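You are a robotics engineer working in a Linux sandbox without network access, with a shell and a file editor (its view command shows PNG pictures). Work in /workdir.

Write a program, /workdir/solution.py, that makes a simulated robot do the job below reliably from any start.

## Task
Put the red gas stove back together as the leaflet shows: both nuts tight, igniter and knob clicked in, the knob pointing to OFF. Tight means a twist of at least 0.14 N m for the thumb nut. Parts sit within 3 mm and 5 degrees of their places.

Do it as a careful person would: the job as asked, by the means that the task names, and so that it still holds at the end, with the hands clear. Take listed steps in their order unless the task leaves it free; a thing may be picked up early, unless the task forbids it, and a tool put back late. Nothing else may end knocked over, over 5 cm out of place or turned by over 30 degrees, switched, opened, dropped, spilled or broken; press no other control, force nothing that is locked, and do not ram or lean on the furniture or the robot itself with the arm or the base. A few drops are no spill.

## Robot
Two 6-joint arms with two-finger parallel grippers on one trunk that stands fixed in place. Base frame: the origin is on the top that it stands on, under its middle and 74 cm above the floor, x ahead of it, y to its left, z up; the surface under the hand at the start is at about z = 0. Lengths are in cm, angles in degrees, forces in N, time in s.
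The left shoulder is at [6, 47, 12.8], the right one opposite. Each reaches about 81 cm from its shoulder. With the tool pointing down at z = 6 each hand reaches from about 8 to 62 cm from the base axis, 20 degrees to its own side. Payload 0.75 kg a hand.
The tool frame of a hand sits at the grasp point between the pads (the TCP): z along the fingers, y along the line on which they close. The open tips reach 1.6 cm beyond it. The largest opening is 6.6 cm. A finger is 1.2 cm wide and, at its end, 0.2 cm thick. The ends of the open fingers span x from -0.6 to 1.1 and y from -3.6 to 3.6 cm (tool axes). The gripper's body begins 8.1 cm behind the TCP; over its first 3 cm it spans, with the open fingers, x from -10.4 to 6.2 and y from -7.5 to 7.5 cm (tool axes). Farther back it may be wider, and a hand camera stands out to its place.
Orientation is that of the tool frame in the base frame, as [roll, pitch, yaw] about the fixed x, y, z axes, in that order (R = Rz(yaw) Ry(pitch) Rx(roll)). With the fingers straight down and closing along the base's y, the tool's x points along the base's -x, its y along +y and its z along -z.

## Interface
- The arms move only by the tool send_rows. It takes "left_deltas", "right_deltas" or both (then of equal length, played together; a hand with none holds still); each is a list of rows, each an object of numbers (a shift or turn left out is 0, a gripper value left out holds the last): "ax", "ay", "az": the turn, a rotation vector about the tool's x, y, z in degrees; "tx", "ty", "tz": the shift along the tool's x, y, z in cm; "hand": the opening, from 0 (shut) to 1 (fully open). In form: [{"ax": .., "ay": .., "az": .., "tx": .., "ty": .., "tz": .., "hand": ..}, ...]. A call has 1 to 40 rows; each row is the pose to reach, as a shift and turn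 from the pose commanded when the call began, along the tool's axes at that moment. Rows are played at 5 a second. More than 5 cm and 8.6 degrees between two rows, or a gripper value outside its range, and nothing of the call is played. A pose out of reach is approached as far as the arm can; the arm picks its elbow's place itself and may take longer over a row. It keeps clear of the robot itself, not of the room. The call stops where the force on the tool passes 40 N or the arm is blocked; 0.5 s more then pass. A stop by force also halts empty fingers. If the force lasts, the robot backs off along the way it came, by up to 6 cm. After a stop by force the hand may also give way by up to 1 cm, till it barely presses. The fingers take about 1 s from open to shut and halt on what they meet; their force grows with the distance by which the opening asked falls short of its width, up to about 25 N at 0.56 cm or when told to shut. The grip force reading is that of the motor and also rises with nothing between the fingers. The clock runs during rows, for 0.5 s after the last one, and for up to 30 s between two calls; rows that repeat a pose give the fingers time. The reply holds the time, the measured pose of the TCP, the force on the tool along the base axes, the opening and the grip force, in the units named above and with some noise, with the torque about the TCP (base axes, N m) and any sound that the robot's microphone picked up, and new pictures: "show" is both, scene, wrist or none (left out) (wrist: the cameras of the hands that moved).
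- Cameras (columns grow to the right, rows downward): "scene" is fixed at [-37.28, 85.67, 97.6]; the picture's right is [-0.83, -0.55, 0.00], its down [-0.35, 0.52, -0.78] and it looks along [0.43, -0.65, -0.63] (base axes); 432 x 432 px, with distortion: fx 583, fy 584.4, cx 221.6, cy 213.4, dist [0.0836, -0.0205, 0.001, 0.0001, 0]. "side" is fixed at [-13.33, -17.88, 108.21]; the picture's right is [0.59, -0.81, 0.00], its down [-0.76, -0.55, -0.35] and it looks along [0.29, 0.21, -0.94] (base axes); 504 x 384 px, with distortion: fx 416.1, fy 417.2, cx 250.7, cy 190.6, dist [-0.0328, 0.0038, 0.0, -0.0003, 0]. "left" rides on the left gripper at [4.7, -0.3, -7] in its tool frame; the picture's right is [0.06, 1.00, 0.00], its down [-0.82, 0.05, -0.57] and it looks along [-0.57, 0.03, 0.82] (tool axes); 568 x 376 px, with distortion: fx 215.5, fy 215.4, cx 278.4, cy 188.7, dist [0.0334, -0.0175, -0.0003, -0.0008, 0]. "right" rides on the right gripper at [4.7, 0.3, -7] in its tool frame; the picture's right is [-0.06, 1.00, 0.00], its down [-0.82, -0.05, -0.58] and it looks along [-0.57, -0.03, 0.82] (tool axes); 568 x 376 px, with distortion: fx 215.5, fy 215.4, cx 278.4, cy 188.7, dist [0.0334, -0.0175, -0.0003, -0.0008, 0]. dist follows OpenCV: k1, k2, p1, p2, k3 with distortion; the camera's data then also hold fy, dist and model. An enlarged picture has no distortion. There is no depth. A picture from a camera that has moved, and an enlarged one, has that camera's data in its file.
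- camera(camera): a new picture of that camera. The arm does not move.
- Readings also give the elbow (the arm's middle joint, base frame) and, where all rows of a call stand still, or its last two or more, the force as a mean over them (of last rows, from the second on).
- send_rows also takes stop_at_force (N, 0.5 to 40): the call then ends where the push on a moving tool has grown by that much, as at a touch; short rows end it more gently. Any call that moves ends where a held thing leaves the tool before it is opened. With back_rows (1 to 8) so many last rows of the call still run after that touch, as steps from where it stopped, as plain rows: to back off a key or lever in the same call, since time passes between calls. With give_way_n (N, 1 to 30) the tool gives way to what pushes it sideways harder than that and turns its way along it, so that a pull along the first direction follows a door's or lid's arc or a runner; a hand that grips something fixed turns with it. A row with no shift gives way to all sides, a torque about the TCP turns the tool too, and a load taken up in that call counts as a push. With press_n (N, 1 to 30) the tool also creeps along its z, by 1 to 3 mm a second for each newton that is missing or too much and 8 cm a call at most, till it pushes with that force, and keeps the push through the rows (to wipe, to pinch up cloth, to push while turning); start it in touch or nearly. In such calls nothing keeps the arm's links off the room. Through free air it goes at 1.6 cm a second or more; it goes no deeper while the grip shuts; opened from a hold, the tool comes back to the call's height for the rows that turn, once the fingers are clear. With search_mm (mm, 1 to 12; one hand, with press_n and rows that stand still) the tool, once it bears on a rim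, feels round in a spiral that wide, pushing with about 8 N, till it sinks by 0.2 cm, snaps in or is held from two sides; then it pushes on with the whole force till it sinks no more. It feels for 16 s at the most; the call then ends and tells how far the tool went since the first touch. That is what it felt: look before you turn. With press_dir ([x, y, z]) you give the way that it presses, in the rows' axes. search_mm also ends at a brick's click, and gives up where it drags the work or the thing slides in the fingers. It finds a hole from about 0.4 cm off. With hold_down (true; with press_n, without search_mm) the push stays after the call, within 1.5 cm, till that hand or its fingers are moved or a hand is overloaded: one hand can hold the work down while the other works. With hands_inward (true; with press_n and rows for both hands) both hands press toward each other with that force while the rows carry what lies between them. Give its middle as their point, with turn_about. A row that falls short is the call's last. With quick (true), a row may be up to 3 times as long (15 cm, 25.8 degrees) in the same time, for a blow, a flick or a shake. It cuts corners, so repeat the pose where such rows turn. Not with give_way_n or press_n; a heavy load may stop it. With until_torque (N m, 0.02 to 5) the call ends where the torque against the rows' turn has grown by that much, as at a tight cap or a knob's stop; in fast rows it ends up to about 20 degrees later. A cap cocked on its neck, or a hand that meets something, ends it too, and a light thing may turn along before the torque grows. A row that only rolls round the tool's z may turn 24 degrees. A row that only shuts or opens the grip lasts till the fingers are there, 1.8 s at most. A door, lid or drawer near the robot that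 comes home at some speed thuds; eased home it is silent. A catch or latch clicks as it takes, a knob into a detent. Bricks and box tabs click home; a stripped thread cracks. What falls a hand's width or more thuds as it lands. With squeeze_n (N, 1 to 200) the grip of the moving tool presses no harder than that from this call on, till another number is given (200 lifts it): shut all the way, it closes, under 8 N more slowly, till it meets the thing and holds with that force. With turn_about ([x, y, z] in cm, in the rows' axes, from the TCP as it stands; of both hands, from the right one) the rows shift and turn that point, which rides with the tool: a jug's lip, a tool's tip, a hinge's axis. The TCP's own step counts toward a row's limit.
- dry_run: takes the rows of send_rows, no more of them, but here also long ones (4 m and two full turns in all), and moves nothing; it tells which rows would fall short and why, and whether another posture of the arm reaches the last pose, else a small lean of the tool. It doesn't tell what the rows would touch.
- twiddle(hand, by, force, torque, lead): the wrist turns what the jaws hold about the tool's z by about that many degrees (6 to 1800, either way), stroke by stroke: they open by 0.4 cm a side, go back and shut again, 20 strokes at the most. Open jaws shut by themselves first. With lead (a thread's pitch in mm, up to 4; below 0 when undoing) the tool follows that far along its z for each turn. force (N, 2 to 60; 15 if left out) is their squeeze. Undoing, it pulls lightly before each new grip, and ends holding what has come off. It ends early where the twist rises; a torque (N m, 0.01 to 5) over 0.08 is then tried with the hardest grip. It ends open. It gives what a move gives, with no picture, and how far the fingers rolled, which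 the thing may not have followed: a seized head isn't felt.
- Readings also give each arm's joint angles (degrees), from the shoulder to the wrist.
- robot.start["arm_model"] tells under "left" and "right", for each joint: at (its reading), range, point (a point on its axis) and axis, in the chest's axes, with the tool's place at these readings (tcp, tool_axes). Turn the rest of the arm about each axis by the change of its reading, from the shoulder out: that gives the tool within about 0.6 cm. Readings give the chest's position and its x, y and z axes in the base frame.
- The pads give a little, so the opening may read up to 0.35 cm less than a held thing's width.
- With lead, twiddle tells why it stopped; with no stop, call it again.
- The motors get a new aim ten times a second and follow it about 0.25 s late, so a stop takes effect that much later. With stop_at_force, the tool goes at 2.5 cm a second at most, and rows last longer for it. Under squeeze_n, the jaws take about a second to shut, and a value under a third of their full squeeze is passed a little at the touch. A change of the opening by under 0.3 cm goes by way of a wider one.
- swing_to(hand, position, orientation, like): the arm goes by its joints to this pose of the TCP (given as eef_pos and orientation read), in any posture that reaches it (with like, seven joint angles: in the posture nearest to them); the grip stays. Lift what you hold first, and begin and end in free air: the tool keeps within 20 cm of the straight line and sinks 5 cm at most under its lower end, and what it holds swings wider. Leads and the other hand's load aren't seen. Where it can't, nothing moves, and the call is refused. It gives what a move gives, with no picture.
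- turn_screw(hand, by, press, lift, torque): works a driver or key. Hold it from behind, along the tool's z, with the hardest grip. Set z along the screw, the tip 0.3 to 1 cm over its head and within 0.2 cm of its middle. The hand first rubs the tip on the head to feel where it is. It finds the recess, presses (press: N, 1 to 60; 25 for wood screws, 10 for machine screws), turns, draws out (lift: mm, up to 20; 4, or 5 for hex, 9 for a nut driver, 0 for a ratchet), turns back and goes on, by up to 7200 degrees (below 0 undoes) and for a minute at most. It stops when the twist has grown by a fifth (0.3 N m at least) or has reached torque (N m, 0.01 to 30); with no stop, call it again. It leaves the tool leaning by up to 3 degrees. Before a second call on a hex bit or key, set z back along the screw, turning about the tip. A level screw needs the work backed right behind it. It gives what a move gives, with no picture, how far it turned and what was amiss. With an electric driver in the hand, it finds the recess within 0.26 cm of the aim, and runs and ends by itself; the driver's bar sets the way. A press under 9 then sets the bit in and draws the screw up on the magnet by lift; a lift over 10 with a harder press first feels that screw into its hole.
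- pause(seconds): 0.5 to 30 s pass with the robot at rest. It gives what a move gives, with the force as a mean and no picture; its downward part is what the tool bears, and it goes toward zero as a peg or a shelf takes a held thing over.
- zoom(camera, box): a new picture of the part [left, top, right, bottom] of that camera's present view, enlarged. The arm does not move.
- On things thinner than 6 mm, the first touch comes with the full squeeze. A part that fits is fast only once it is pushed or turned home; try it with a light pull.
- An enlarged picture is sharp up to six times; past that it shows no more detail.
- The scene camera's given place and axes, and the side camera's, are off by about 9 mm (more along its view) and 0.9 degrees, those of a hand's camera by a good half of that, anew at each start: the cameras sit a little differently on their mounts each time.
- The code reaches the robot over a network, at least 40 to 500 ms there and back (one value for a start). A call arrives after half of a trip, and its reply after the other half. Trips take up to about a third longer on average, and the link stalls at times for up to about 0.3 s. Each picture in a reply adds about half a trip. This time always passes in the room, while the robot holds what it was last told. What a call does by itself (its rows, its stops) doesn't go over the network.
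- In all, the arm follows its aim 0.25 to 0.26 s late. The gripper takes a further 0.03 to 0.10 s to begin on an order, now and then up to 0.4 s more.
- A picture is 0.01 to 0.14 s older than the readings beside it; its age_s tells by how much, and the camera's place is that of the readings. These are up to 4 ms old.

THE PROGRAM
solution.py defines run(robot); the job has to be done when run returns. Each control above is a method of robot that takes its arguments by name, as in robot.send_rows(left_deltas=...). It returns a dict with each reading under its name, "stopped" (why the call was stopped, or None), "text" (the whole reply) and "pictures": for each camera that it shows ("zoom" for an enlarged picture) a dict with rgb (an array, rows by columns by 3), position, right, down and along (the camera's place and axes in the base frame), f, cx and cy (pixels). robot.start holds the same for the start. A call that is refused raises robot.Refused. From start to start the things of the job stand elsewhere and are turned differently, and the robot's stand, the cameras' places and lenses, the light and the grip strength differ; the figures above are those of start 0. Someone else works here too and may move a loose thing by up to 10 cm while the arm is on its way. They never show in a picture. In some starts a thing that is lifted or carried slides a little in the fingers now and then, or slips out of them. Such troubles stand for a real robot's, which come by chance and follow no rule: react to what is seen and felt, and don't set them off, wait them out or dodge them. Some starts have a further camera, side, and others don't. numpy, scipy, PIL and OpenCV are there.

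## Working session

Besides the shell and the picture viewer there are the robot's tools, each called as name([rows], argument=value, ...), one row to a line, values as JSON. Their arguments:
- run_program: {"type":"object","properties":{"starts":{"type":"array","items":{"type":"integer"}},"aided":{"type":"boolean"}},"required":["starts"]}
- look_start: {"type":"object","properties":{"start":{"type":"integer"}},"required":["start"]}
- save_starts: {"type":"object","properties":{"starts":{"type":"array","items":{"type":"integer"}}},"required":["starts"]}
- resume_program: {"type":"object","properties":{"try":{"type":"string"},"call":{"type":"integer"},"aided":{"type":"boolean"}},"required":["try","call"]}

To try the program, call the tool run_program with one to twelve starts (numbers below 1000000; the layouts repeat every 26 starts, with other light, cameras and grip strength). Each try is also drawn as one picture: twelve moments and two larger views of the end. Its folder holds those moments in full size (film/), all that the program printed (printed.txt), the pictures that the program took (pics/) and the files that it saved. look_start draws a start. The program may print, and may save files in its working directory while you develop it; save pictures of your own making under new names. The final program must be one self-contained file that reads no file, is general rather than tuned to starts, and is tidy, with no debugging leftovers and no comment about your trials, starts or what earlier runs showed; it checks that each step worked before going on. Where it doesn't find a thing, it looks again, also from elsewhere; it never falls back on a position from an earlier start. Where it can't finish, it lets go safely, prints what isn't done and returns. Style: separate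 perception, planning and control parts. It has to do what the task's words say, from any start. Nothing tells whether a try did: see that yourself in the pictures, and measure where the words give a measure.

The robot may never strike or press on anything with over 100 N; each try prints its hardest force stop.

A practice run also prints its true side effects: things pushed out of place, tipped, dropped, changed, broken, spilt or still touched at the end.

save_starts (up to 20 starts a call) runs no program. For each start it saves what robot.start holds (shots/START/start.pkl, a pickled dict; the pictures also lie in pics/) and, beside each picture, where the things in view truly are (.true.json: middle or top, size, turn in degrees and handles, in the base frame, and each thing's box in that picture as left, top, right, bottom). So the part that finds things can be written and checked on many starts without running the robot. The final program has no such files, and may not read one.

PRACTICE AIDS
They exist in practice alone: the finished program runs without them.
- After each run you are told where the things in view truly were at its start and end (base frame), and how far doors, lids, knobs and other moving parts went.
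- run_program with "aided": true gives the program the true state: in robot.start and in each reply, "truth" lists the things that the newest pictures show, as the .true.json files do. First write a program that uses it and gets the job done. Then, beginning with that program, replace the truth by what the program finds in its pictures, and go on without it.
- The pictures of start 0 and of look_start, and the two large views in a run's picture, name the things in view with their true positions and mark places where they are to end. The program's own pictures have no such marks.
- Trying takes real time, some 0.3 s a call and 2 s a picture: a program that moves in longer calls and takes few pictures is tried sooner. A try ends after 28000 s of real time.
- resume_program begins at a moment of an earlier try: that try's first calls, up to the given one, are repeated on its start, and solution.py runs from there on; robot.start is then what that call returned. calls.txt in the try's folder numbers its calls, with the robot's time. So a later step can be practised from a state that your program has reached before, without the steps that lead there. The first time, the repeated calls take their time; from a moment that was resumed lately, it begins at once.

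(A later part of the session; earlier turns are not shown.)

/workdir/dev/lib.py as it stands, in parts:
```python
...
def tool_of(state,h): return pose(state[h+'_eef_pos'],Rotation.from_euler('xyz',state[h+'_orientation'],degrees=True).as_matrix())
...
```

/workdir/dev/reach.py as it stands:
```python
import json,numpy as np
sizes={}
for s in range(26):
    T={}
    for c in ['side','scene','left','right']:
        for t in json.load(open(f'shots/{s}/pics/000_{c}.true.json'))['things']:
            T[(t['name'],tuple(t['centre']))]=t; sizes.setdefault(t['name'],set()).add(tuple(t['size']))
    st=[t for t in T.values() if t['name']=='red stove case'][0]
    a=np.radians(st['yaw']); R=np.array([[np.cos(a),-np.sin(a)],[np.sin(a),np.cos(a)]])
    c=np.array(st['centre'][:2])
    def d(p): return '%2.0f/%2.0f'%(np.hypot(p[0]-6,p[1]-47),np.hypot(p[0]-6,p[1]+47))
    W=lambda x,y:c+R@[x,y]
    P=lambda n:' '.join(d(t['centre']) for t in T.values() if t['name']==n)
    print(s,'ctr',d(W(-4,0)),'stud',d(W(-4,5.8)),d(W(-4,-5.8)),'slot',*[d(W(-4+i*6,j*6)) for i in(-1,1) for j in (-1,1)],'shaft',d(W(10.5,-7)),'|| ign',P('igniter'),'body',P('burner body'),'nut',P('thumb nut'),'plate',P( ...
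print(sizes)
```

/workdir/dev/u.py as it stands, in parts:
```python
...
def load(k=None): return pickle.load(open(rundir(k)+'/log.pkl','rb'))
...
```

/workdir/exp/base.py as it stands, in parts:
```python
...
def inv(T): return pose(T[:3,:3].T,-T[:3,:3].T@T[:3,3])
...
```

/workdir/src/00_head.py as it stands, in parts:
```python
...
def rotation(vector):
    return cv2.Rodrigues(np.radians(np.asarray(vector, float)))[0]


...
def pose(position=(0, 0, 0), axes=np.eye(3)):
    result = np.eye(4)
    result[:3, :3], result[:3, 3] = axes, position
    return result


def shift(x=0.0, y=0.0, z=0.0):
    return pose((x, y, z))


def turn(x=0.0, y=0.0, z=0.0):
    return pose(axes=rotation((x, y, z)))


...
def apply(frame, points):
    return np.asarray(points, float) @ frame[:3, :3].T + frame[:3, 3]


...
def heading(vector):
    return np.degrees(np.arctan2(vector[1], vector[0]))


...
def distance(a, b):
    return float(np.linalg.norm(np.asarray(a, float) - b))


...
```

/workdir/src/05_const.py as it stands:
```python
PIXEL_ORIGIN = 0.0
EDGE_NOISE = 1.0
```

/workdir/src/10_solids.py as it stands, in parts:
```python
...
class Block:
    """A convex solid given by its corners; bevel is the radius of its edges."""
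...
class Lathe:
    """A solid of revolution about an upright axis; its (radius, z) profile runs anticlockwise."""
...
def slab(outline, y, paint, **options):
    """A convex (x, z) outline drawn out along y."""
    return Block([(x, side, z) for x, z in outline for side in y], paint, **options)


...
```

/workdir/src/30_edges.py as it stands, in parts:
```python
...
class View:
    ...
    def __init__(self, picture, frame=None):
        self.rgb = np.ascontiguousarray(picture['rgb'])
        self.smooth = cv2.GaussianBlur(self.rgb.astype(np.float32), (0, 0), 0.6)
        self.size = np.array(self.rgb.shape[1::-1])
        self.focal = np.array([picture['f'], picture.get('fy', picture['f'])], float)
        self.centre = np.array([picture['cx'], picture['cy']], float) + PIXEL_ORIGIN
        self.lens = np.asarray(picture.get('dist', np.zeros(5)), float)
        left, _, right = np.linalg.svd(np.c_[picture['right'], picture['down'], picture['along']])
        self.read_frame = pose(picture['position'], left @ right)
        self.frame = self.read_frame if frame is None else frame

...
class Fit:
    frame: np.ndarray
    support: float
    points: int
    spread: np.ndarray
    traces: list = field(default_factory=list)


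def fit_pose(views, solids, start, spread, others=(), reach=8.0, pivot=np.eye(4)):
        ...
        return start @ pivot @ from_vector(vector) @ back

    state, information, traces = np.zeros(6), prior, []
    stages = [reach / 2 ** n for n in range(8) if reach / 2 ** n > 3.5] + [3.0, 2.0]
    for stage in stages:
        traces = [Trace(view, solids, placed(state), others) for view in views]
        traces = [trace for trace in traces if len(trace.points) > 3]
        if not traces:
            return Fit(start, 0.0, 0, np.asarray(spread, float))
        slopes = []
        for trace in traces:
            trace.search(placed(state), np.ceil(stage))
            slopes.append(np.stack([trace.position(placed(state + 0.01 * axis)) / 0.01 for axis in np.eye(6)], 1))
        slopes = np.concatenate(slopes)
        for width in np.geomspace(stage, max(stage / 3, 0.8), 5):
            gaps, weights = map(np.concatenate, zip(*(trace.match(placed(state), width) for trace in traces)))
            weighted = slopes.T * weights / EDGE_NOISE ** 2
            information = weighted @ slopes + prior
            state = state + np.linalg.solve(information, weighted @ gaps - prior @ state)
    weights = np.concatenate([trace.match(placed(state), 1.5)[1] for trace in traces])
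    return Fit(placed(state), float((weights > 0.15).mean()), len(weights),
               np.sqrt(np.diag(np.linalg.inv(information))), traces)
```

View /workdir/view/a.png

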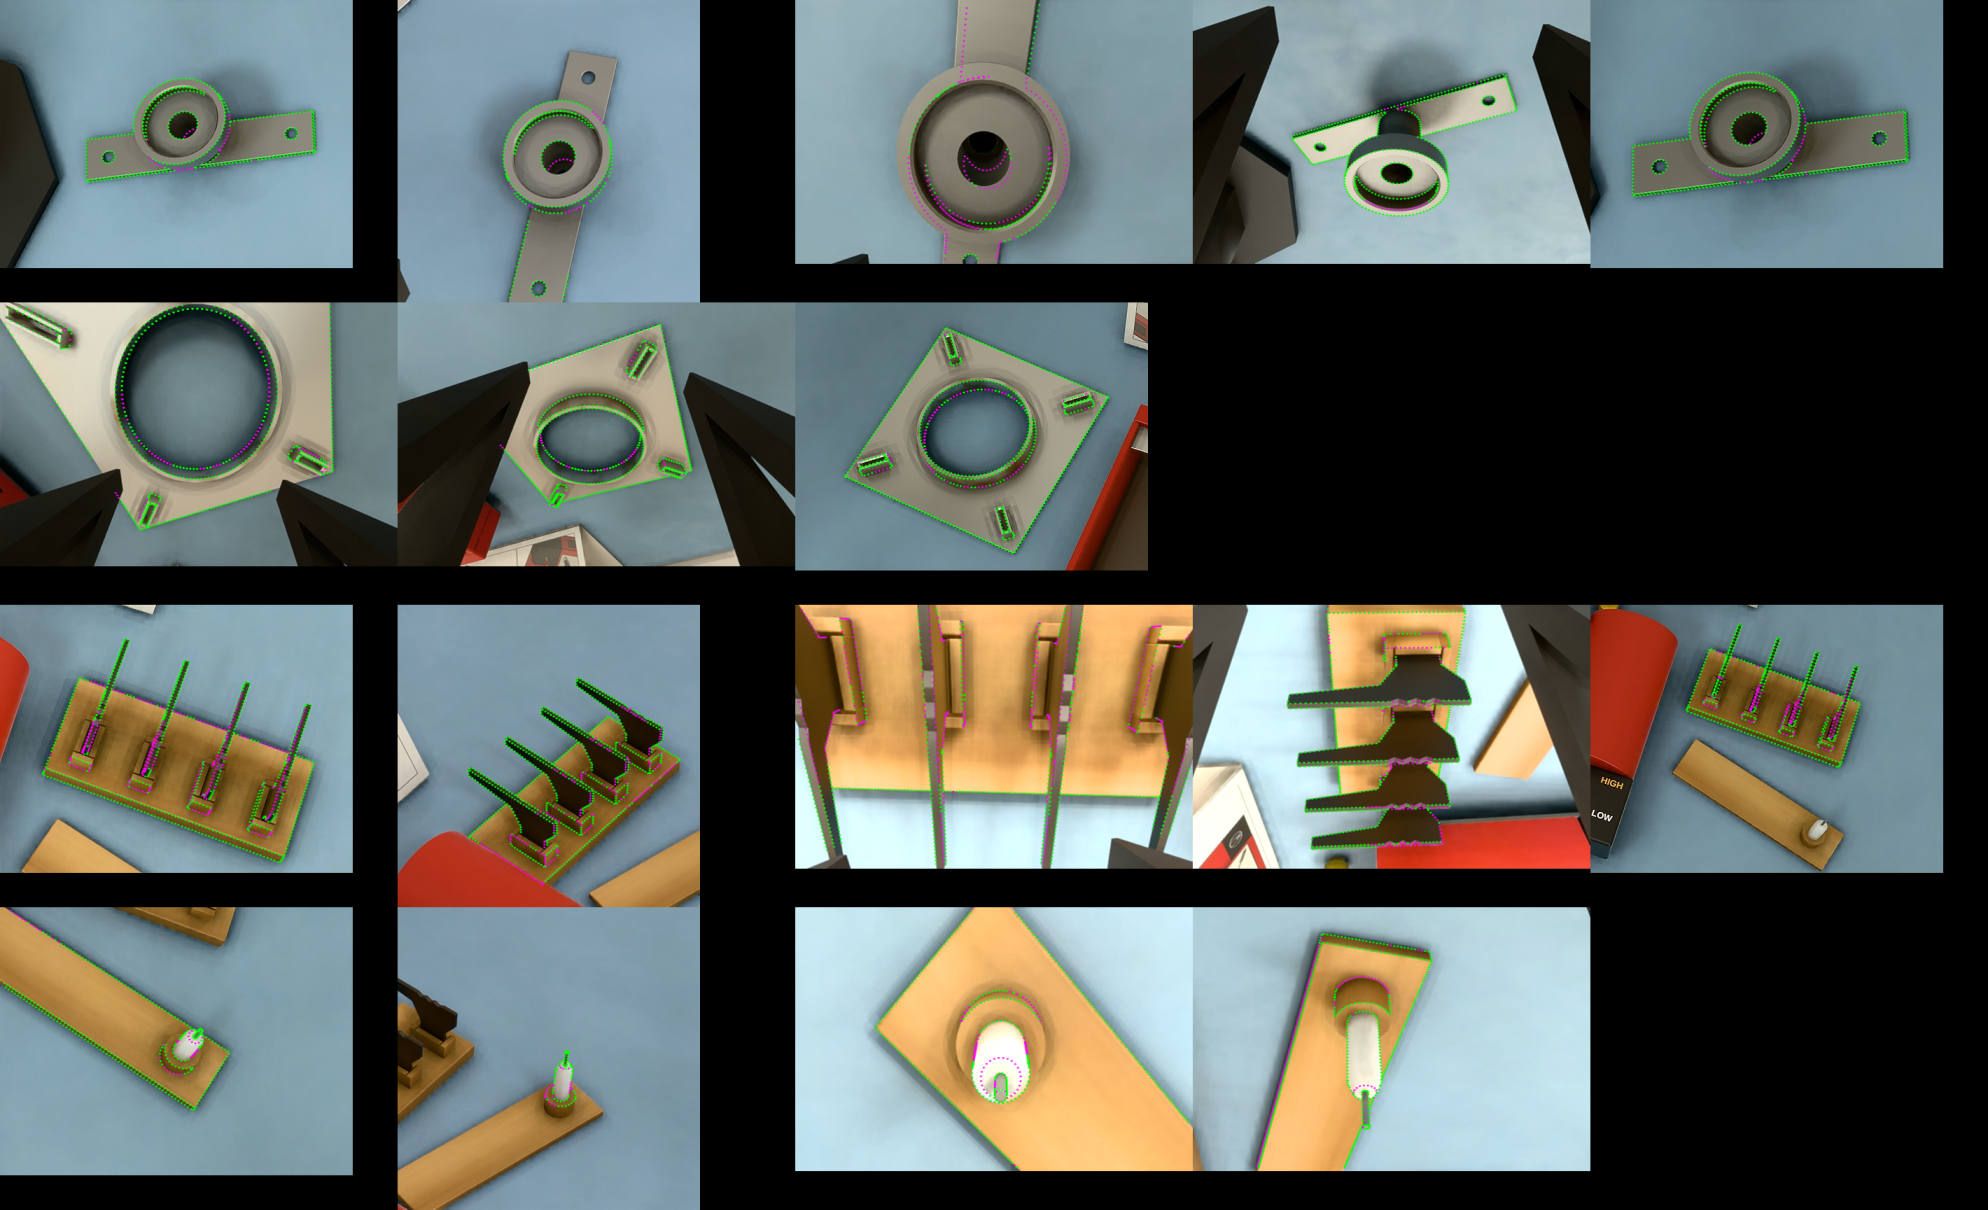

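View /workdir/view/b.png

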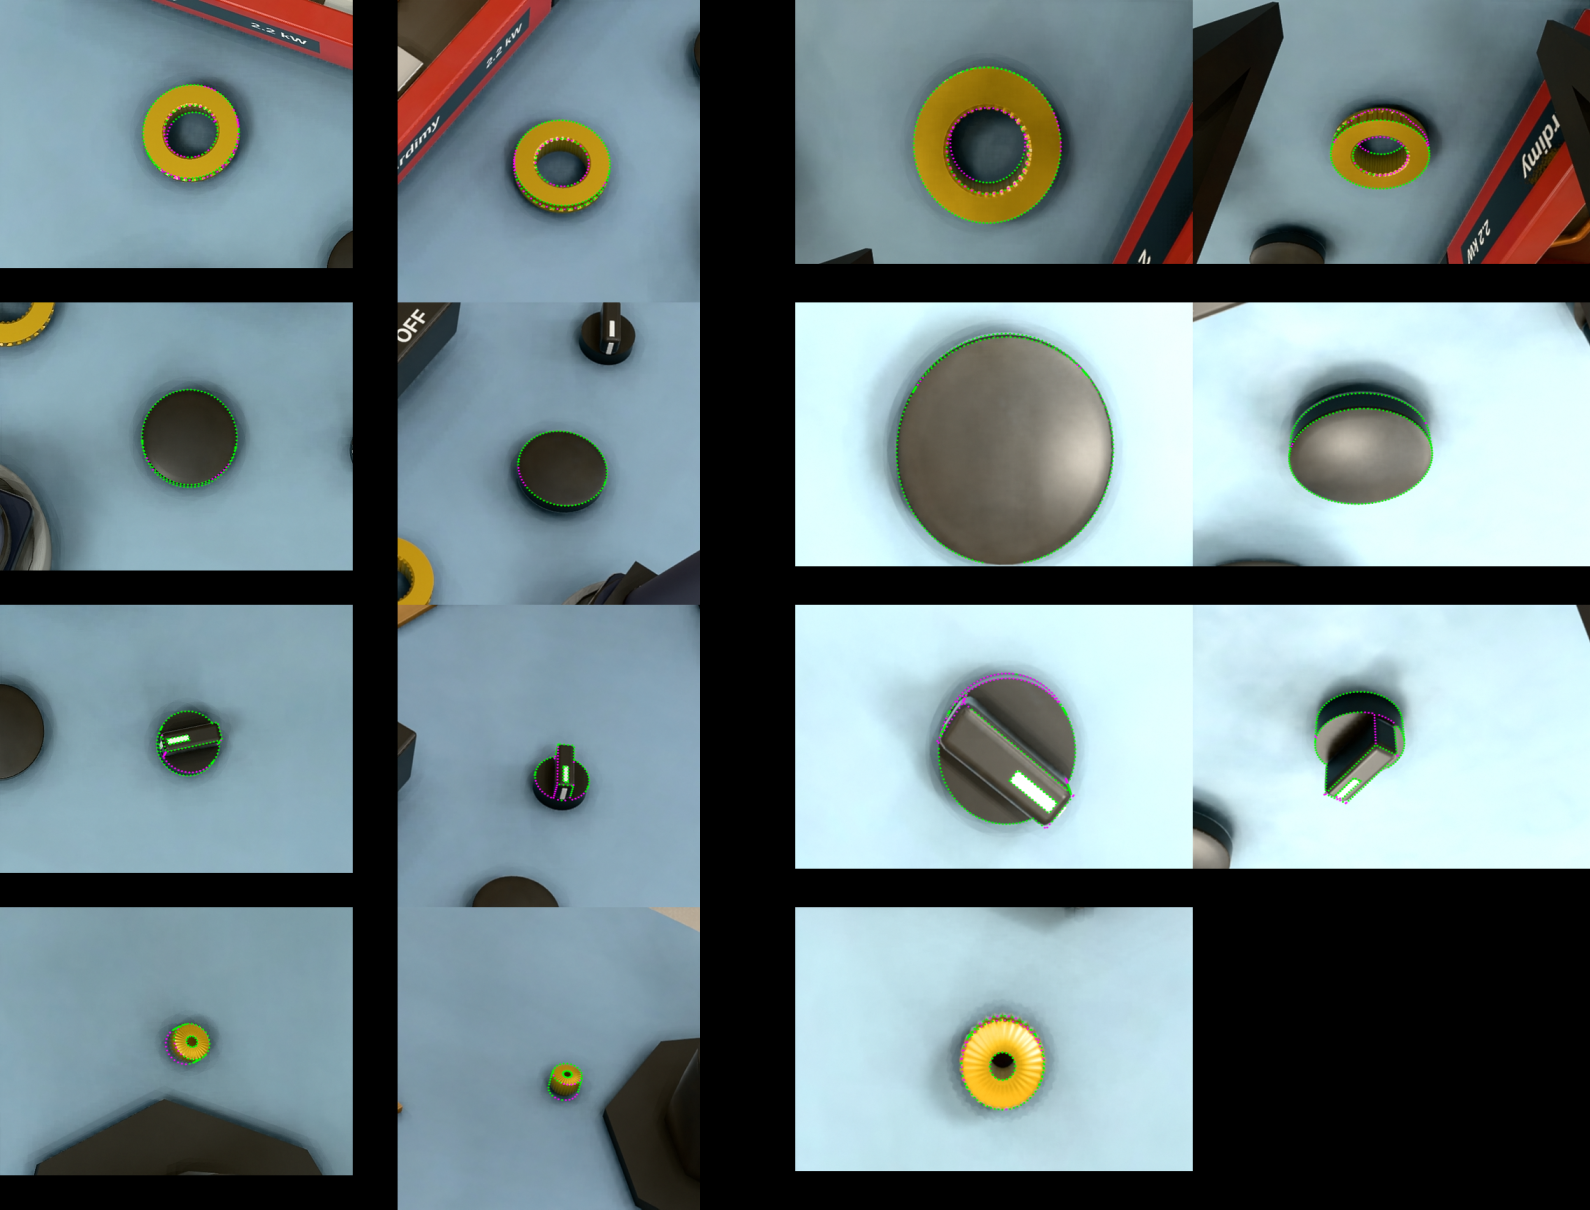

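```bash
cd /workdir
python3 dev/reach.py; python3 - <<'E'
import json,pickle
for s in range(26):
    T={}
    for c in ['side','scene','left','right']:
        try: d=json.load(open(f'shots/{s}/pics/000_{c}.true.json'))
        except: continue
        for t in d['things']: T[t['name']]=t
    l=T.get('leaflet');c=T['red stove case'];print(s,l and (l['centre'],l['yaw']),c['centre'][:2],c['yaw'],end=' | ')
E
```

```text
0 ctr 52/50 stud 57/45 47/56 slot 50/58 60/47 44/55 55/43 shaft 40/55 || ign 80/25 body 26/69 nut 87/19 66/28 plate 37/76 ring 15/86 cap 96/32 knob 69/29 rack 83/34
1 ctr 66/39 stud 64/37 68/42 slot 74/38 69/31 63/48 58/42 shaft 57/55 || ign 99/26 body 38/56 nut 81/50 96/47 plate 39/76 ring 22/73 cap 95/17 knob 104/16 rack 92/37
2 ctr 54/58 stud 56/62 52/54 slot 46/59 51/66 58/49 62/58 shaft 66/43 || ign 85/24 body 20/75 nut 69/26 65/32 plate 36/90 ring 14/94 cap 53/42 knob 81/15 rack 90/39
3 ctr 57/53 stud 53/51 61/56 slot 65/51 58/46 56/61 48/57 shaft 52/69 || ign 89/26 body 32/62 nut 70/33 73/40 plate 33/87 ring 17/77 cap 68/28 knob 84/16 rack 89/37
4 ctr 46/67 stud 50/70 43/64 slot 38/69 46/75 48/59 54/65 shaft 55/51 || ign 75/31 body 19/84 nut 81/30 49/49 plate 38/94 ring 20/104 cap 63/35 knob 75/22 rack 79/44
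5 ctr 34/66 stud 38/68 32/65 slot 26/71 33/74 37/59 43/62 shaft 45/51 || ign 73/27 body 32/67 nut 60/47 56/40 plate 33/97 ring 14/80 cap 75/20 knob 83/19 rack 76/43
6 ctr 63/51 stud 61/47 65/56 slot 71/53 67/43 60/60 55/52 shaft 53/67 || ign 90/19 body 30/74 nut 68/28 67/32 plate 43/88 ring 38/58 cap 48/48 knob 99/23 rack 86/39
7 ctr 59/47 stud 57/44 61/50 slot 67/46 63/39 56/55 51/49 shaft 50/63 || ign 85/23 body 38/56 nut 62/32 85/17 plate 32/78 ring 30/98 cap 63/32 knob 98/33 rack 85/40
8 ctr 51/58 stud 54/61 48/55 slot 42/61 49/66 53/50 59/56 shaft 61/42 || ign 83/29 body 20/77 nut 68/59 91/14 plate 37/84 ring 45/51 cap 57/37 knob 68/27 rack 81/43
9 ctr 44/56 stud 38/61 50/52 slot 50/48 38/58 51/56 39/65 shaft 54/61 || ign 76/28 body 28/67 nut 89/34 62/34 plate 35/96 ring 15/91 cap 70/25 knob 93/24 rack 75/42
10 ctr 43/59 stud 49/54 38/64 slot 41/67 51/56 35/63 47/51 shaft 32/62 || ign 76/22 body 19/109 nut 56/40 86/17 plate 23/84 ring 20/74 cap 59/35 knob 78/34 rack 66/42
11 ctr 57/43 stud 51/48 63/38 slot 62/35 50/47 65/41 53/51 shaft 69/46 || ign 84/19 body 34/62 nut 78/28 102/30 plate 42/83 ring 17/78 cap 78/35 knob 92/25 rack 92/39
12 ctr 60/55 stud 64/58 57/52 slot 52/57 60/63 62/47 69/54 shaft 69/39 || ign 95/24 body 35/63 nut 70/25 82/28 plate 41/82 ring 20/89 cap 53/42 knob 69/32 rack 89/42
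13 ctr 46/62 stud 49/65 43/60 slot 38/65 45/70 48/54 54/60 shaft 56/46 || ign 92/28 body 27/67 nut 63/35 70/26 plate 38/89 ring 19/88 cap 70/24 knob 78/25 rack 82/42
14 ctr 56/46 stud 51/51 62/41 slot 60/38 49/49 64/44 53/54 shaft 68/49 || ign 92/25 body 34/61 nut 76/44 73/35 plate 36/76 ring 17/77 cap 72/24 knob 104/21 rack 92/37
15 ctr 59/52 stud 55/50 62/55 slot 67/50 60/44 58/60 50/56 shaft 54/68 || ign 87/28 body 33/61 nut 76/18 55/42 plate 41/89 ring 15/83 cap 73/28 knob 66/28 rack 84/39
16 ctr 43/68 stud 47/71 39/66 slot 34/71 43/77 45/60 51/67 shaft 52/52 || ign 72/27 body 17/84 nut 70/58 84/63 plate 37/93 ring 38/110 cap 52/42 knob 43/52 rack 79/44
17 ctr 54/60 stud 58/62 49/58 slot 45/64 55/68 54/53 62/57 shaft 60/44 || ign 85/29 body 28/68 nut 66/28 44/54 plate 33/85 ring 15/87 cap 59/35 knob 58/38 rack 84/40
18 ctr 50/55 stud 53/58 48/53 slot 42/59 49/63 53/47 59/53 shaft 61/39 || ign 87/23 body 17/81 nut 88/48 96/21 plate 38/79 ring 29/70 cap 62/32 knob 93/15 rack 89/38
19 ctr 44/55 stud 39/60 50/49 slot 49/47 37/59 52/51 42/62 shaft 57/54 || ign 82/23 body 21/73 nut 58/41 73/36 plate 36/86 ring 15/87 cap 64/31 knob 68/45 rack 88/39
20 ctr 59/53 stud 62/56 55/50 slot 50/56 58/61 60/45 67/51 shaft 67/37 || ign 97/26 body 41/54 nut 84/15 103/53 plate 38/82 ring 34/61 cap 77/24 knob 107/35 rack 90/37
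21 ctr 47/61 stud 50/64 44/58 slot 39/64 46/69 50/53 55/59 shaft 57/45 || ign 78/26 body 32/64 nut 78/49 95/42 plate 30/89 ring 14/82 cap 91/27 knob 75/19 rack 75/40
22 ctr 59/55 stud 61/59 56/51 slot 51/56 56/63 62/46 67/55 shaft 70/40 || ign 95/27 body 34/63 nut 79/21 89/18 plate 35/81 ring 18/82 cap 51/44 knob 63/35 rack 94/41
23 ctr 44/70 stud 48/73 40/68 slot 35/73 45/78 44/62 52/67 shaft 51/54 || ign 71/34 body 25/104 nut 90/43 79/25 plate 43/99 ring 26/84 cap 49/47 knob 59/37 rack 72/49
24 ctr 48/65 stud 51/68 45/62 slot 39/67 47/73 50/56 56/63 shaft 57/49 || ign 80/33 body 17/77 nut 71/23 48/51 plate 32/95 ring 17/104 cap 76/28 knob 59/39 rack 81/49
25 ctr 54/60 stud 51/56 57/64 slot 62/60 57/52 52/68 46/61 shaft 46/76 || ign 77/32 body 46/49 nut 69/33 74/25 plate 30/91 ring 20/108 cap 62/33 knob 79/17 rack 81/45
{'red stove case': {(29.6, 22.6, 8.5)}, 'burner body': {(5.6, 14.4, 4.8)}, 'drip plate': {(18.5, 18.5, 2.0)}, 'flame ring': {(5.8, 5.8, 1.7)}, 'burner cap': {(5.6, 5.6, 1.6)}, 'pan prong': {(8.0, 0.3, 4.3)}, 'igniter': {(1.2, 1.2, 5.5)}, 'stove knob': {(3.6, 3.6, 2.8)}, 'thumb nut': {(2.2, 2.1, 1.6)}, 'prong rack': {(16.0, 7.0, 2.4)}, 'parts board': {(17.0, 4.4, 1.9)}, 'leaflet': {(42.0, 19.3, 26.5)}}
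0 ([57.6, 0.4, 13.3], -90.0) [22.0, -0.4] 176.0 | 1 ([62.9, -10.0, 13.3], -90.0) [28.8, -10.8] 85.0 | 2 ([62.9, 0.0, 13.3], -90.0) [36.8, -1.6] -78.0 | 3 ([60.5, -3.9, 13.3], -89.0) [35.2, 2.0] 81.0 | 4 ([61.9, 4.3, 13.3], -90.0) [36.7, 8.6] -86.0 | 5 ([52.9, 10.0, 13.3], -90.0) [22.6, 13.0] -91.0 | 6 None [37.6, -3.0] 99.0 | 7 ([57.1, 5.7, 13.3], -90.0) [30.0, -2.8] 91.0 | 8 None [33.0, 0.2] -90.0 | 9 ([57.9, 5.0, 13.3], -90.0) [27.6, 7.8] 18.0 | 10 ([50.9, 7.4, 13.3], -86.0) [21.9, 8.4] -179.0 | 11 ([60.4, -10.7, 13.3], -94.0) [27.2, -7.2] 3.0 | 12 ([62.9, -5.0, 13.3], -90.0) [38.9, -7.3] -95.0 | 13 ([60.9, -3.8, 13.3], -89.0) [32.2, 5.1] -89.0 | 14 ([56.3, -2.9, 13.3], -89.0) [29.8, -5.4] 1.0 | 15 ([62.9, 0.0, 13.3], -90.0) [35.7, 0.0] 80.0 | 16 ([62.9, 10.0, 13.3], -90.0) [34.9, 11.2] -86.0 | 17 ([62.9, 0.0, 13.3], -90.0) [37.1, -0.1] -103.0 | 18 None [29.9, -1.2] -91.0 | 19 ([60.1, -7.2, 13.3], -89.0) [25.6, 5.4] 0.0 | 20 ([60.3, -12.4, 13.3], -88.0) [35.3, -7.4] -97.0 | 21 ([57.9, 5.0, 13.3], -90.0) [32.4, 4.0] -88.0 | 22 None [38.2, -6.4] -83.0 | 23 ([61.4, 7.6, 13.3], -86.0) [36.6, 11.8] -91.0 | 24 ([60.9, 13.0, 13.3], -91.0) [36.7, 6.1] -86.0 | 25 ([62.5, 10.1, 13.3], -90.0) [37.6, 7.6] 98.0 | 
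```

```bash
cd /workdir; cat > src/50_chain.py <<'E'


# ======================================================================================
# Planning: the arms' kinematics
# ======================================================================================

class Chain:
    """One arm. Its joints: waist, shoulder (0 = upright), elbow (0 = straight), roll, pitch, roll."""

    LOWEST = np.array([-170, -85, 12, -170, 12, -168])
    HIGHEST = np.array([170, 77, 163, 170, 123, 168])

    def __init__(self, model, chest):
        shoulder, elbow, wrist = (np.array(model['point'][n]) for n in (1, 3, 5))
        self.shoulder = shoulder + chest
        self.links = distance(shoulder, elbow), distance(elbow, wrist), distance(wrist, model['tcp'])

    def frames(self, joints):
        """The poses of the elbow, the wrist and the tool."""
        elbow = pose(self.shoulder) @ turn(z=joints[0]) @ turn(y=joints[1]) @ shift(z=self.links[0])
        wrist = elbow @ turn(y=joints[2]) @ shift(z=self.links[1])
        return elbow, wrist, wrist @ turn(z=joints[3]) @ turn(y=joints[4]) @ pose(
            self.links[2] * UP, rotation(joints[5] * UP))

    def forward(self, joints):
        return self.frames(joints)[2]

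    def solve(self, tool):
        """The joints for a pose of the tool, elbow up; beyond its reach the elbow comes out straight."""
        upper, fore, hand = self.links
        wrist = tool[:3, 3] - hand * tool[:3, 2] - self.shoulder
        bend = np.arccos(np.clip((wrist @ wrist - upper ** 2 - fore ** 2) / (2 * upper * fore), -1, 1))
        lean = np.arctan2(np.hypot(*wrist[:2]), wrist[2]) - np.arctan2(fore * np.sin(bend), upper + fore * np.cos(bend))
        waist = heading(wrist)
        rest = (rotation(waist * UP) @ rotation((0, np.degrees(lean + bend), 0))).T @ tool[:3, :3]
        return np.r_[waist, np.degrees([lean, bend, np.arctan2(rest[1, 2], rest[0, 2]),
                                        np.arccos(np.clip(rest[2, 2], -1, 1)), np.arctan2(rest[2, 1], -rest[2, 0])])]

    def room(self, joints):
        """Degrees left to the nearest joint limit."""
        return float(np.minimum(joints - self.LOWEST, self.HIGHEST - joints).min())

    def torques(self, joints, point, force):
        """The joint torques (N m) with which a point of the tool pushes with this force."""
        here = apply(self.forward(joints), point)
        moves = [apply(self.forward(joints + 0.1 * axis), point) - here for axis in np.eye(6)]
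        return np.array(moves) @ force / 100 / np.radians(0.1)
E
cd dev; cat > lag.py <<'E'
from lib import *
np.set_printoptions(precision=2)
for run in ['006_start8','007_start8','008_start8','008_start34']:
    L=load(run);st=pickle.load(open('../shots/%s/start.pkl'%run.split('start')[1],'rb'))
    for h in('left','right'):
        c=Chain(st['arm_model'][h],np.array(st['chest position']));prev=None
        for e in L:
            if not(h+'_deltas' in e['args'] or e['args'].get('hand')==h) or e['tag']=='id': continue
            if run[:3]=='006' and h=='right': continue
            q=c.solve(tool_of(e['r'],h));qc=c.solve(e['cmd'][h])
            if prev is not None and np.abs(q-prev).max()>2:
                lev=np.sin(np.radians([q[1],q[1]+q[2]]))
                print(run[:3],h[0],q.round(0),'lev',lev,'d',np.round(q-prev).astype(int),'lag',q-qc)
            prev=q
E
python3 lag.py | head -70
```

```text
006 l [-58.  44.  37.   0. 100.  -3.] lev [0.7  0.99] d [ -9  33 -44   0  11  -4] lag [ 0.02  0.21  0.42  0.45  0.39 -0.1 ]
006 l [-55.  47.  45.   0.  88.  -0.] lev [0.74 1.  ] d [  3   3   9   0 -12   3] lag [-0.19  0.09 -0.56  0.4   0.87 -0.3 ]
006 l [-63.  49.  44.   0.  89.  -8.] lev [0.75 1.  ] d [-8  1 -1  0  1 -8] lag [-0.05  0.49 -0.44  0.45  1.02 -0.16]
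006 l [-58.  46.  52.   0.  85.  42.] lev [0.72 0.99] d [ 5 -3  8  0 -3 50] lag [-0.15  2.87 -1.08  0.26  1.2  -0.42]
006 l [-57.  42.  58.   0.  83.  93.] lev [0.67 0.98] d [ 1 -4  6  0 -3 51] lag [-0.21  2.63 -0.98  0.44  1.13 -0.69]
006 l [-63.  40.  61.   0.  82. 136.] lev [0.65 0.98] d [-6 -2  3  0 -1 44] lag [ 0.07  2.57 -0.84  0.43  1.16 -0.66]
006 l [-58.  44.  36.   0. 100.  92.] lev [0.7  0.99] d [  4   4 -25   0  19 -44] lag [-0.5   0.15  0.22  0.43  0.42 -0.13]
006 l [-58.  45.  36.   0. 101.  42.] lev [0.7  0.99] d [  0   0  -1   0   0 -50] lag [-0.27  0.58 -0.53  0.46  0.75  0.01]
006 l [-58.  45.  48.   1.  89. -38.] lev [0.7 1. ] d [  0   0  13   0 -12 -80] lag [-0.26  1.89 -1.15  0.54  1.33 -0.06]
006 l [-55.  38.  61.   0.  84. -85.] lev [0.62 0.99] d [  3  -7  12   0  -5 -47] lag [-0.19  2.71 -1.21  0.32  1.18 -0.03]
006 l [ -55.   38.   61.    0.   84. -136.] lev [0.61 0.99] d [  0   0   1   0   0 -50] lag [-0.17  2.31 -0.64  0.33  0.81 -0.24]
006 l [-55.  37.  46.   0.  99. -86.] lev [0.6  0.99] d [  0   0 -15   0  15  50] lag [-0.05  1.67 -0.24  0.35  0.65 -0.6 ]
006 l [-61.  21.  74.   0.  88. -32.] lev [0.36 1.  ] d [ -6 -16  28   0 -11  54] lag [ 0.03  2.03 -0.74  0.31  1.04 -0.67]
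006 l [-68.  13.  97.  15.  57. -45.] lev [0.23 0.94] d [ -6  -8  24  15 -31 -13] lag [-0.14  1.99 -0.92  0.16  1.33 -0.42]
006 l [-61.  33.  70.   4.  53.  -8.] lev [0.54 0.97] d [  6  20 -27 -11  -3  36] lag [-0.29  0.15  0.37  1.03  0.41 -0.91]
006 l [-48.  28.  61.   0.  94.  42.] lev [0.47 1.  ] d [13 -5 -9 -4 41 50] lag [-0.23  2.18  0.07  0.19  0.67 -0.46]
006 l [-35.  11.  83. -12.  79.  57.] lev [0.2 1. ] d [ 13 -16  22 -12 -15  15] lag [-0.45  1.6  -0.49  0.72  0.5  -0.65]
006 l [-65.  -4.  92.   4.  84. -20.] lev [-0.07  1.  ] d [-30 -15   9  16   5 -77] lag [-0.46  1.26 -0.4   0.37  0.65 -0.44]
006 l [-58.  44.  37.   1. 100.  -3.] lev [0.69 0.99] d [  7  48 -55  -3  16  17] lag [-0.31 -0.24  0.85  0.58 -0.08 -0.41]
006 l [-62.  -9. 123.   0.  68.  -2.] lev [-0.16  0.92] d [ -3 -53  86   0 -32   1] lag [-0.19  1.25 -0.91  0.39  0.98 -0.53]
006 l [-40.   1. 114.   0.  67. 140.] lev [0.01 0.91] d [ 22  10  -9   0  -1 142] lag [-0.43 -0.27  0.03  0.38  0.92 -0.88]
006 l [-28.  20.  90.   0.  70.   3.] lev [0.35 0.94] d [  12   20  -24    0    4 -137] lag [-0.31 -0.26  0.22  0.34  0.53 -0.12]
006 l [-26.  -3. 118.   0.  67.   4.] lev [-0.06  0.91] d [  2 -24  28   0  -3   1] lag [-0.2   1.09 -0.8   0.22  1.11 -0.39]
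006 l [-78.  35.  69.   0.  77.   1.] lev [0.57 0.97] d [-53  38 -49   0  10  -3] lag [ 0.19  0.05  0.42  0.32  0.53 -0.58]
006 l [-78.  11. 104.   0.  67.   1.] lev [0.19 0.91] d [  0 -24  34   0 -10   1] lag [-0.24  1.45 -0.36  0.27  0.7  -0.54]
006 l [-55.   6.  87.   0.  88.   5.] lev [0.11 1.  ] d [ 23  -5 -17   0  21   3] lag [-0.41  0.76  0.17  0.42  0.54 -0.52]
006 l [-4. -2. 88.  0. 94. -4.] lev [-0.03  1.  ] d [51 -8  2  0  6 -9] lag [-0.33 -0.35 -0.1   0.17  0.86 -0.21]
007 l [-55.   8.  86.  -0.  88.   5.] lev [0.13 1.  ] d [  2 -34  37   0  -3   7] lag [ 0.02  1.85 -0.29 -0.06  0.06  0.02]
007 l [-4. -1. 89.  0. 93. -4.] lev [-0.03  1.  ] d [51 -9  3  0  6 -9] lag [-0.22  0.15  0.42  0.05  0.14  0.19]
007 r [61. 27. 76. -0. 79.  1.] lev [0.45 0.98] d [ 12  15  -4   0 -10   2] lag [-0.35 -0.32  0.65 -0.39  0.67 -0.07]
007 r [79. 17. 91. -0. 74. 79.] lev [0.28 0.95] d [ 18 -10  16   0  -5  78] lag [-0.18  1.64 -0.09 -0.38  0.32 -0.07]
007 r [28. 32. 73. -0. 75. 28.] lev [0.53 0.97] d [-50  15 -18   0   1 -50] lag [ 0.04 -0.4   0.55 -0.27  0.22  0.1 ]
007 r [ 13.  22.  90.  -0.  70. -77.] lev [0.37 0.93] d [ -16  -10   16    0   -5 -105] lag [ 0.2   1.36 -0.33 -0.16  0.54  0.47]
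007 r [ 30.   7. 107.  -0.  67.   0.] lev [0.13 0.91] d [ 17 -15  18   0  -3  77] lag [-0.25  0.97 -0.45 -0.22  0.89 -0.36]
007 r [  4.  -4. 118.   0.  66. -86.] lev [-0.07  0.91] d [-27 -11  11   0  -1 -86] lag [-0.03  0.8  -0.46  0.06  0.55  0.04]
007 r [ 73.   3. 111.  -0.  66.   3.] lev [0.06 0.91] d [69  7 -8  0  0 90] lag [ 0.17 -0.33  0.21 -0.41  0.64  0.43]
007 r [  48.    4.  110.   -1.   66. -112.] lev [0.06 0.91] d [ -26    0    0    0    0 -115] lag [ 0.43 -0.56  0.34 -0.51  0.58  0.94]
007 r [83. 21. 90. -1. 70.  3.] lev [0.36 0.94] d [ 35  18 -21   0   3 115] lag [-0.02 -0.18  0.78 -0.51 -0.08  0.15]
007 r [ 63.  18.  95.  -0.  69. -97.] lev [0.31 0.92] d [ -20   -3    5    0   -1 -100] lag [ 0.16  1.58 -0.33 -0.45  0.51  0.33]
007 r [ 15. -23. 132.  -0.  71.  -5.] lev [-0.39  0.95] d [-48 -41  37   0   2  92] lag [-0.25  0.08 -0.41 -0.    0.33 -0.55]
008 l [-19.  -5. 113.  -7.   4.   7.] lev [-0.09  0.95] d [-38   0  -2  -7 -68 -11] lag [ 0.15  0.26  0.99  1.56  0.54 -1.68]
008 l [-20.  -5. 113.  -5.   4.  50.] lev [-0.09  0.95] d [ 0  0  0  2  0 43] lag [-0.15  0.3   0.74  3.88  0.15 -3.8 ]
008 l [-20.  -5. 112.   4.   4.  85.] lev [-0.09  0.95] d [ 0  0  0  9  0 35] lag [ -0.35   0.36   0.66  13.12  -0.05 -13.52]
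008 l [-20.  -5. 112.   3.   4. 167.] lev [-0.09  0.96] d [ 0  0  0 -2  0 82] lag [ -0.48   0.32   0.66  11.56   0.17 -11.75]
008 l [-19.  -5. 113.  -8.   4.   8.] lev [-0.09  0.95] d [-38   0  -1  -8 -68 -10] lag [ 0.17  0.22  0.98  0.85  0.5  -1.11]
008 l [-20.  -5. 113.  -1.   4.  46.] lev [-0.09  0.95] d [ 0  0  0  7 -1 38] lag [-0.23  0.2   0.86  7.98 -0.06 -8.04]
008 l [-20.  -5. 113.  -3.   4.  93.] lev [-0.09  0.95] d [ 0  0  0 -2  0 47] lag [-0.15  0.21  0.78  5.81  0.16 -5.82]
008 l [-20.  -5. 112.   1.   4. 169.] lev [-0.09  0.96] d [ 0  0  0  4  0 76] lag [ -0.45   0.22   0.64  10.09   0.21 -10.17]
```

```bash
cd /workdir; cat > src/20_models.py <<'E'


# ======================================================================================
# Models of the hand, the stove and its parts; each part's origin is under its middle
# ======================================================================================

FULL_OPENING = 6.6
TIPS = np.array([0.3, 0.0, 1.6])


def finger_section(opening, side, z, x, y):
    return [(TIPS[0] + a, side * (opening / 2 + b), z) for a in x for b in y]


def finger_solids(opening):
    """Both fingers in the tool's frame."""
    solids = []
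    for side in (-1, 1):
        end = finger_section(opening, side, TIPS[2], (-0.5, 0.5), (0.0, 0.17))
        middle = finger_section(opening, side, -2.5, (-1.93, 1.29), (0.39, 1.94))
        root = (finger_section(opening, side, -4.3, (-2.6, 1.65), (0.55, 2.7))
                + finger_section(opening, side, -5.4, (-3.0, 2.6), (0.6, 2.8))
                + finger_section(opening, side, -8.0, (-3.0, 2.6), (0.6, 2.8)))
        solids += [Block(end + middle, 'finger'), Block(middle + root, 'finger', traced=False)]
    return solids


def hole(radius, z, at=(0, 0)):
    return Lathe([(radius, z + 0.01), (0, z + 0.01)], 'unknown', at=at)


# The stove's origin is under the burner, x points to the gas canister and -y to the word OFF.
FOOT, FLOOR, BRACKET, SOCKET_TOP, LEDGE, RIM, SHAFT_TOP = 1.46, 1.74, 2.54, 3.86, 5.9, 6.5, 7.65
STUDS = (0.0, -5.8), (0.0, 5.8)
SOCKET, SHAFT = (4.0, 0.0), (14.87, -7.25)
STUD_TOP = 3.48


def case_solids():
    well, walls = 9.45, (FOOT, RIM)
    arch = [(14.8 + 4.7 * np.cos(a), 4.22 + 4.23 * np.sin(a)) for a in np.linspace(0, np.pi, 17)]
    solids = [box((-well, well), (-well, well), (FOOT, FLOOR), 'floor'),
              box((-1.58, 1.58), (-7.6, 7.6), (BRACKET - 0.2, BRACKET), 'steel'),
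              box((10.12, 19.54), (-11.3, -4.51), (FOOT, RIM - 0.03), 'black', bevel=0.2),
              slab([(10.1, FOOT), (19.5, FOOT), *arch], (-4.34, 11.27), 'red', traced=False),
              Lathe([(0.75, FLOOR), (0.75, SOCKET_TOP), (0.345, SOCKET_TOP), (0.345, 2.5), (0, 2.5)], 'black', SOCKET),
              Lathe([(0.39, BRACKET), (0.39, 3.1), (0.27, 3.4), (0, 3.4)], 'brass'),
              Lathe([(0.29, RIM), (0.29, SHAFT_TOP - 0.15), (0.2, SHAFT_TOP), (0, SHAFT_TOP)], 'brass', SHAFT)]
    for side, stud in zip((-1, 1), STUDS):
        solids += [box((-10.12, 10.12), (side * well, side * 11.3), walls, 'red', bevel=0.1),
                   box((side * well, side * 10.12), (-well, well), walls, 'red', bevel=0.1),
                   Lathe([(0.285, BRACKET), (0.285, STUD_TOP - 0.15), (0.2, STUD_TOP), (0, STUD_TOP)], 'steel', stud),
                   *(box((end * 7.04, end * well), (side * 7.04, side * well), (LEDGE - 0.1, LEDGE), 'steel')
                     for end in (-1, 1))]
    return solids


def body_solids():
    return [box((-1.39, 1.39), (-7.2, 7.2), (0, 0.26), 'cast'), *(hole(0.39, 0.26, stud) for stud in STUDS),
            Lathe([(1.33, 0.26), (1.33, 3.72), (2.8, 3.72), (2.8, 4.8), (2.27, 4.8), (2.27, 4.04),
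                   (0.9, 4.04), (0.9, 0.4), (0, 0.4)], 'cast')]


SLOTS = [turn(z=45 + 90 * n) @ shift(10.02) @ turn(z=180) for n in range(4)]
PLATE_TOP, SLOT_TOP = 0.25, 1.47


def plate_solids():
    solids = [box((-9.25, 9.25), (-9.25, 9.25), (PLATE_TOP - 0.05, PLATE_TOP), 'steel'), hole(5.19, PLATE_TOP),
              Lathe([(5.5, PLATE_TOP), (5.5, 2.0), (5.19, 2.0), (5.19, PLATE_TOP + 0.02)], 'steel')]
    for slot in SLOTS:
        solids += [box((-1.43, 1.43), (-0.5, 0.5), (PLATE_TOP, SLOT_TOP), 'steel', slot),
                   box((-1.24, 1.24), (-0.29, 0.29), (SLOT_TOP, SLOT_TOP + 0.01), 'unknown', slot)]
    return solids


def ring_solids():
    return [Lathe([(1.62, 0), (2.2, 0), (2.2, 0.5), (2.75, 0.5), (2.9, 1.7), (1.62, 1.7), (1.62, 0)], 'brass')]


def cap_solids():
    return [Lathe([(0, 0), (1.55, 0), (1.55, 0.46), (2.8, 0.46), (2.8, 1.26), (0, 1.6)], 'black')]


def knob_solids():
    """The pointer lies along +x."""
    return [rod(1.8, (0, 1.18), 'black'), box((-1.71, 1.71), (-0.55, 0.55), (0.9, 2.8), 'black', bevel=0.2),
            box((0.2, 1.47), (-0.16, 0.16), (2.8, 2.81), 'white')]


def nut_solids():
    return [Lathe([(0.32, 0), (1.07, 0), (1.07, 1.3), (1.0, 1.6), (0.32, 1.6), (0.32, 0)], 'brass'), hole(0.32, 1.58)]


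def igniter_solids():
    return [Lathe([(0, 0), (0.3, 0), (0.3, 1.05), (0, 1.05)], 'unknown', traced=False),
            Lathe([(0, 1.05), (0.6, 1.05), (0.6, 3.78), (0.4, 4.2), (0, 4.2)], 'white'), rod(0.11, (4.2, 5.5), 'cast')]


def prong_solids():
    """The origin is under the tab and the long arm lies along +x."""
    sides = (-0.15, 0.15)
    return [slab([(-1.1, 0), (1.1, 0), (1.1, 1.9), (-1.1, 1.9)], sides, 'black'),
            slab([(-1.1, 1.83), (1.1, 1.83), (2.0, 3.24), (2.0, 4.3), (-2.0, 4.3), (-2.0, 3.01)], sides, 'black'),
            slab([(1.99, 3.24), (6.0, 3.74), (6.0, 4.3), (1.99, 4.3)], sides, 'black')]


IGNITER_IN_BOARD = shift(z=0.8)
PRONGS_IN_RACK = [shift(y=y, z=1.2) for y in (-6, -2, 2, 6)]


def board_solids():
    """The origin is under the igniter's holder."""
    return [box((-14.5, 2.5), (-2.2, 2.2), (0, 0.5), 'wood'), rod(1.1, (0.5, 1.86), 'wood')]


def rack_solids():
    return [box((-2.5, 4.5), (-8, 8), (0, 1.12), 'wood'),
            *(box((-1.63, 1.63), (-0.68, 0.68), (-0.08, 1.15), 'wood', seat) for seat in PRONGS_IN_RACK)]


def leaflet_solids():
    return [slab([(-9.65, 0), (9.65, 0), (0, 26.5)], (-21, 21), 'white')]
E
python3 - <<'E'
import re
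s=open('/workdir/src/30_edges.py').read()
s=s.replace('''    spread: np.ndarray
    traces''','''    information: np.ndarray
    traces''')
s=s.replace("return Fit(start, 0.0, 0, np.asarray(spread, float))","return Fit(start, 0.0, 0, prior)")
s=s.replace('''len(weights),
               np.sqrt(np.diag(np.linalg.inv(information))), traces)''','''len(weights), information, traces)''')
s=s.replace(" + PIXEL_ORIGIN","").replace(" / EDGE_NOISE ** 2","")
open('/workdir/src/30_edges.py','w').write(s)
E
rm src/05_const.py; python3 -c "
import cv2
a=cv2.imread('shots/5/pics/000_scene.png');b=cv2.imread('shots/12/pics/000_scene.png');c=cv2.imread('shots/23/pics/000_scene.png');d=cv2.imread('shots/10/pics/000_scene.png')
import numpy as np
cv2.imwrite('view/a.png',np.hstack([cv2.resize(i,(480,480)) for i in (a,b,c,d)]))"
```

```text
(no output)
```

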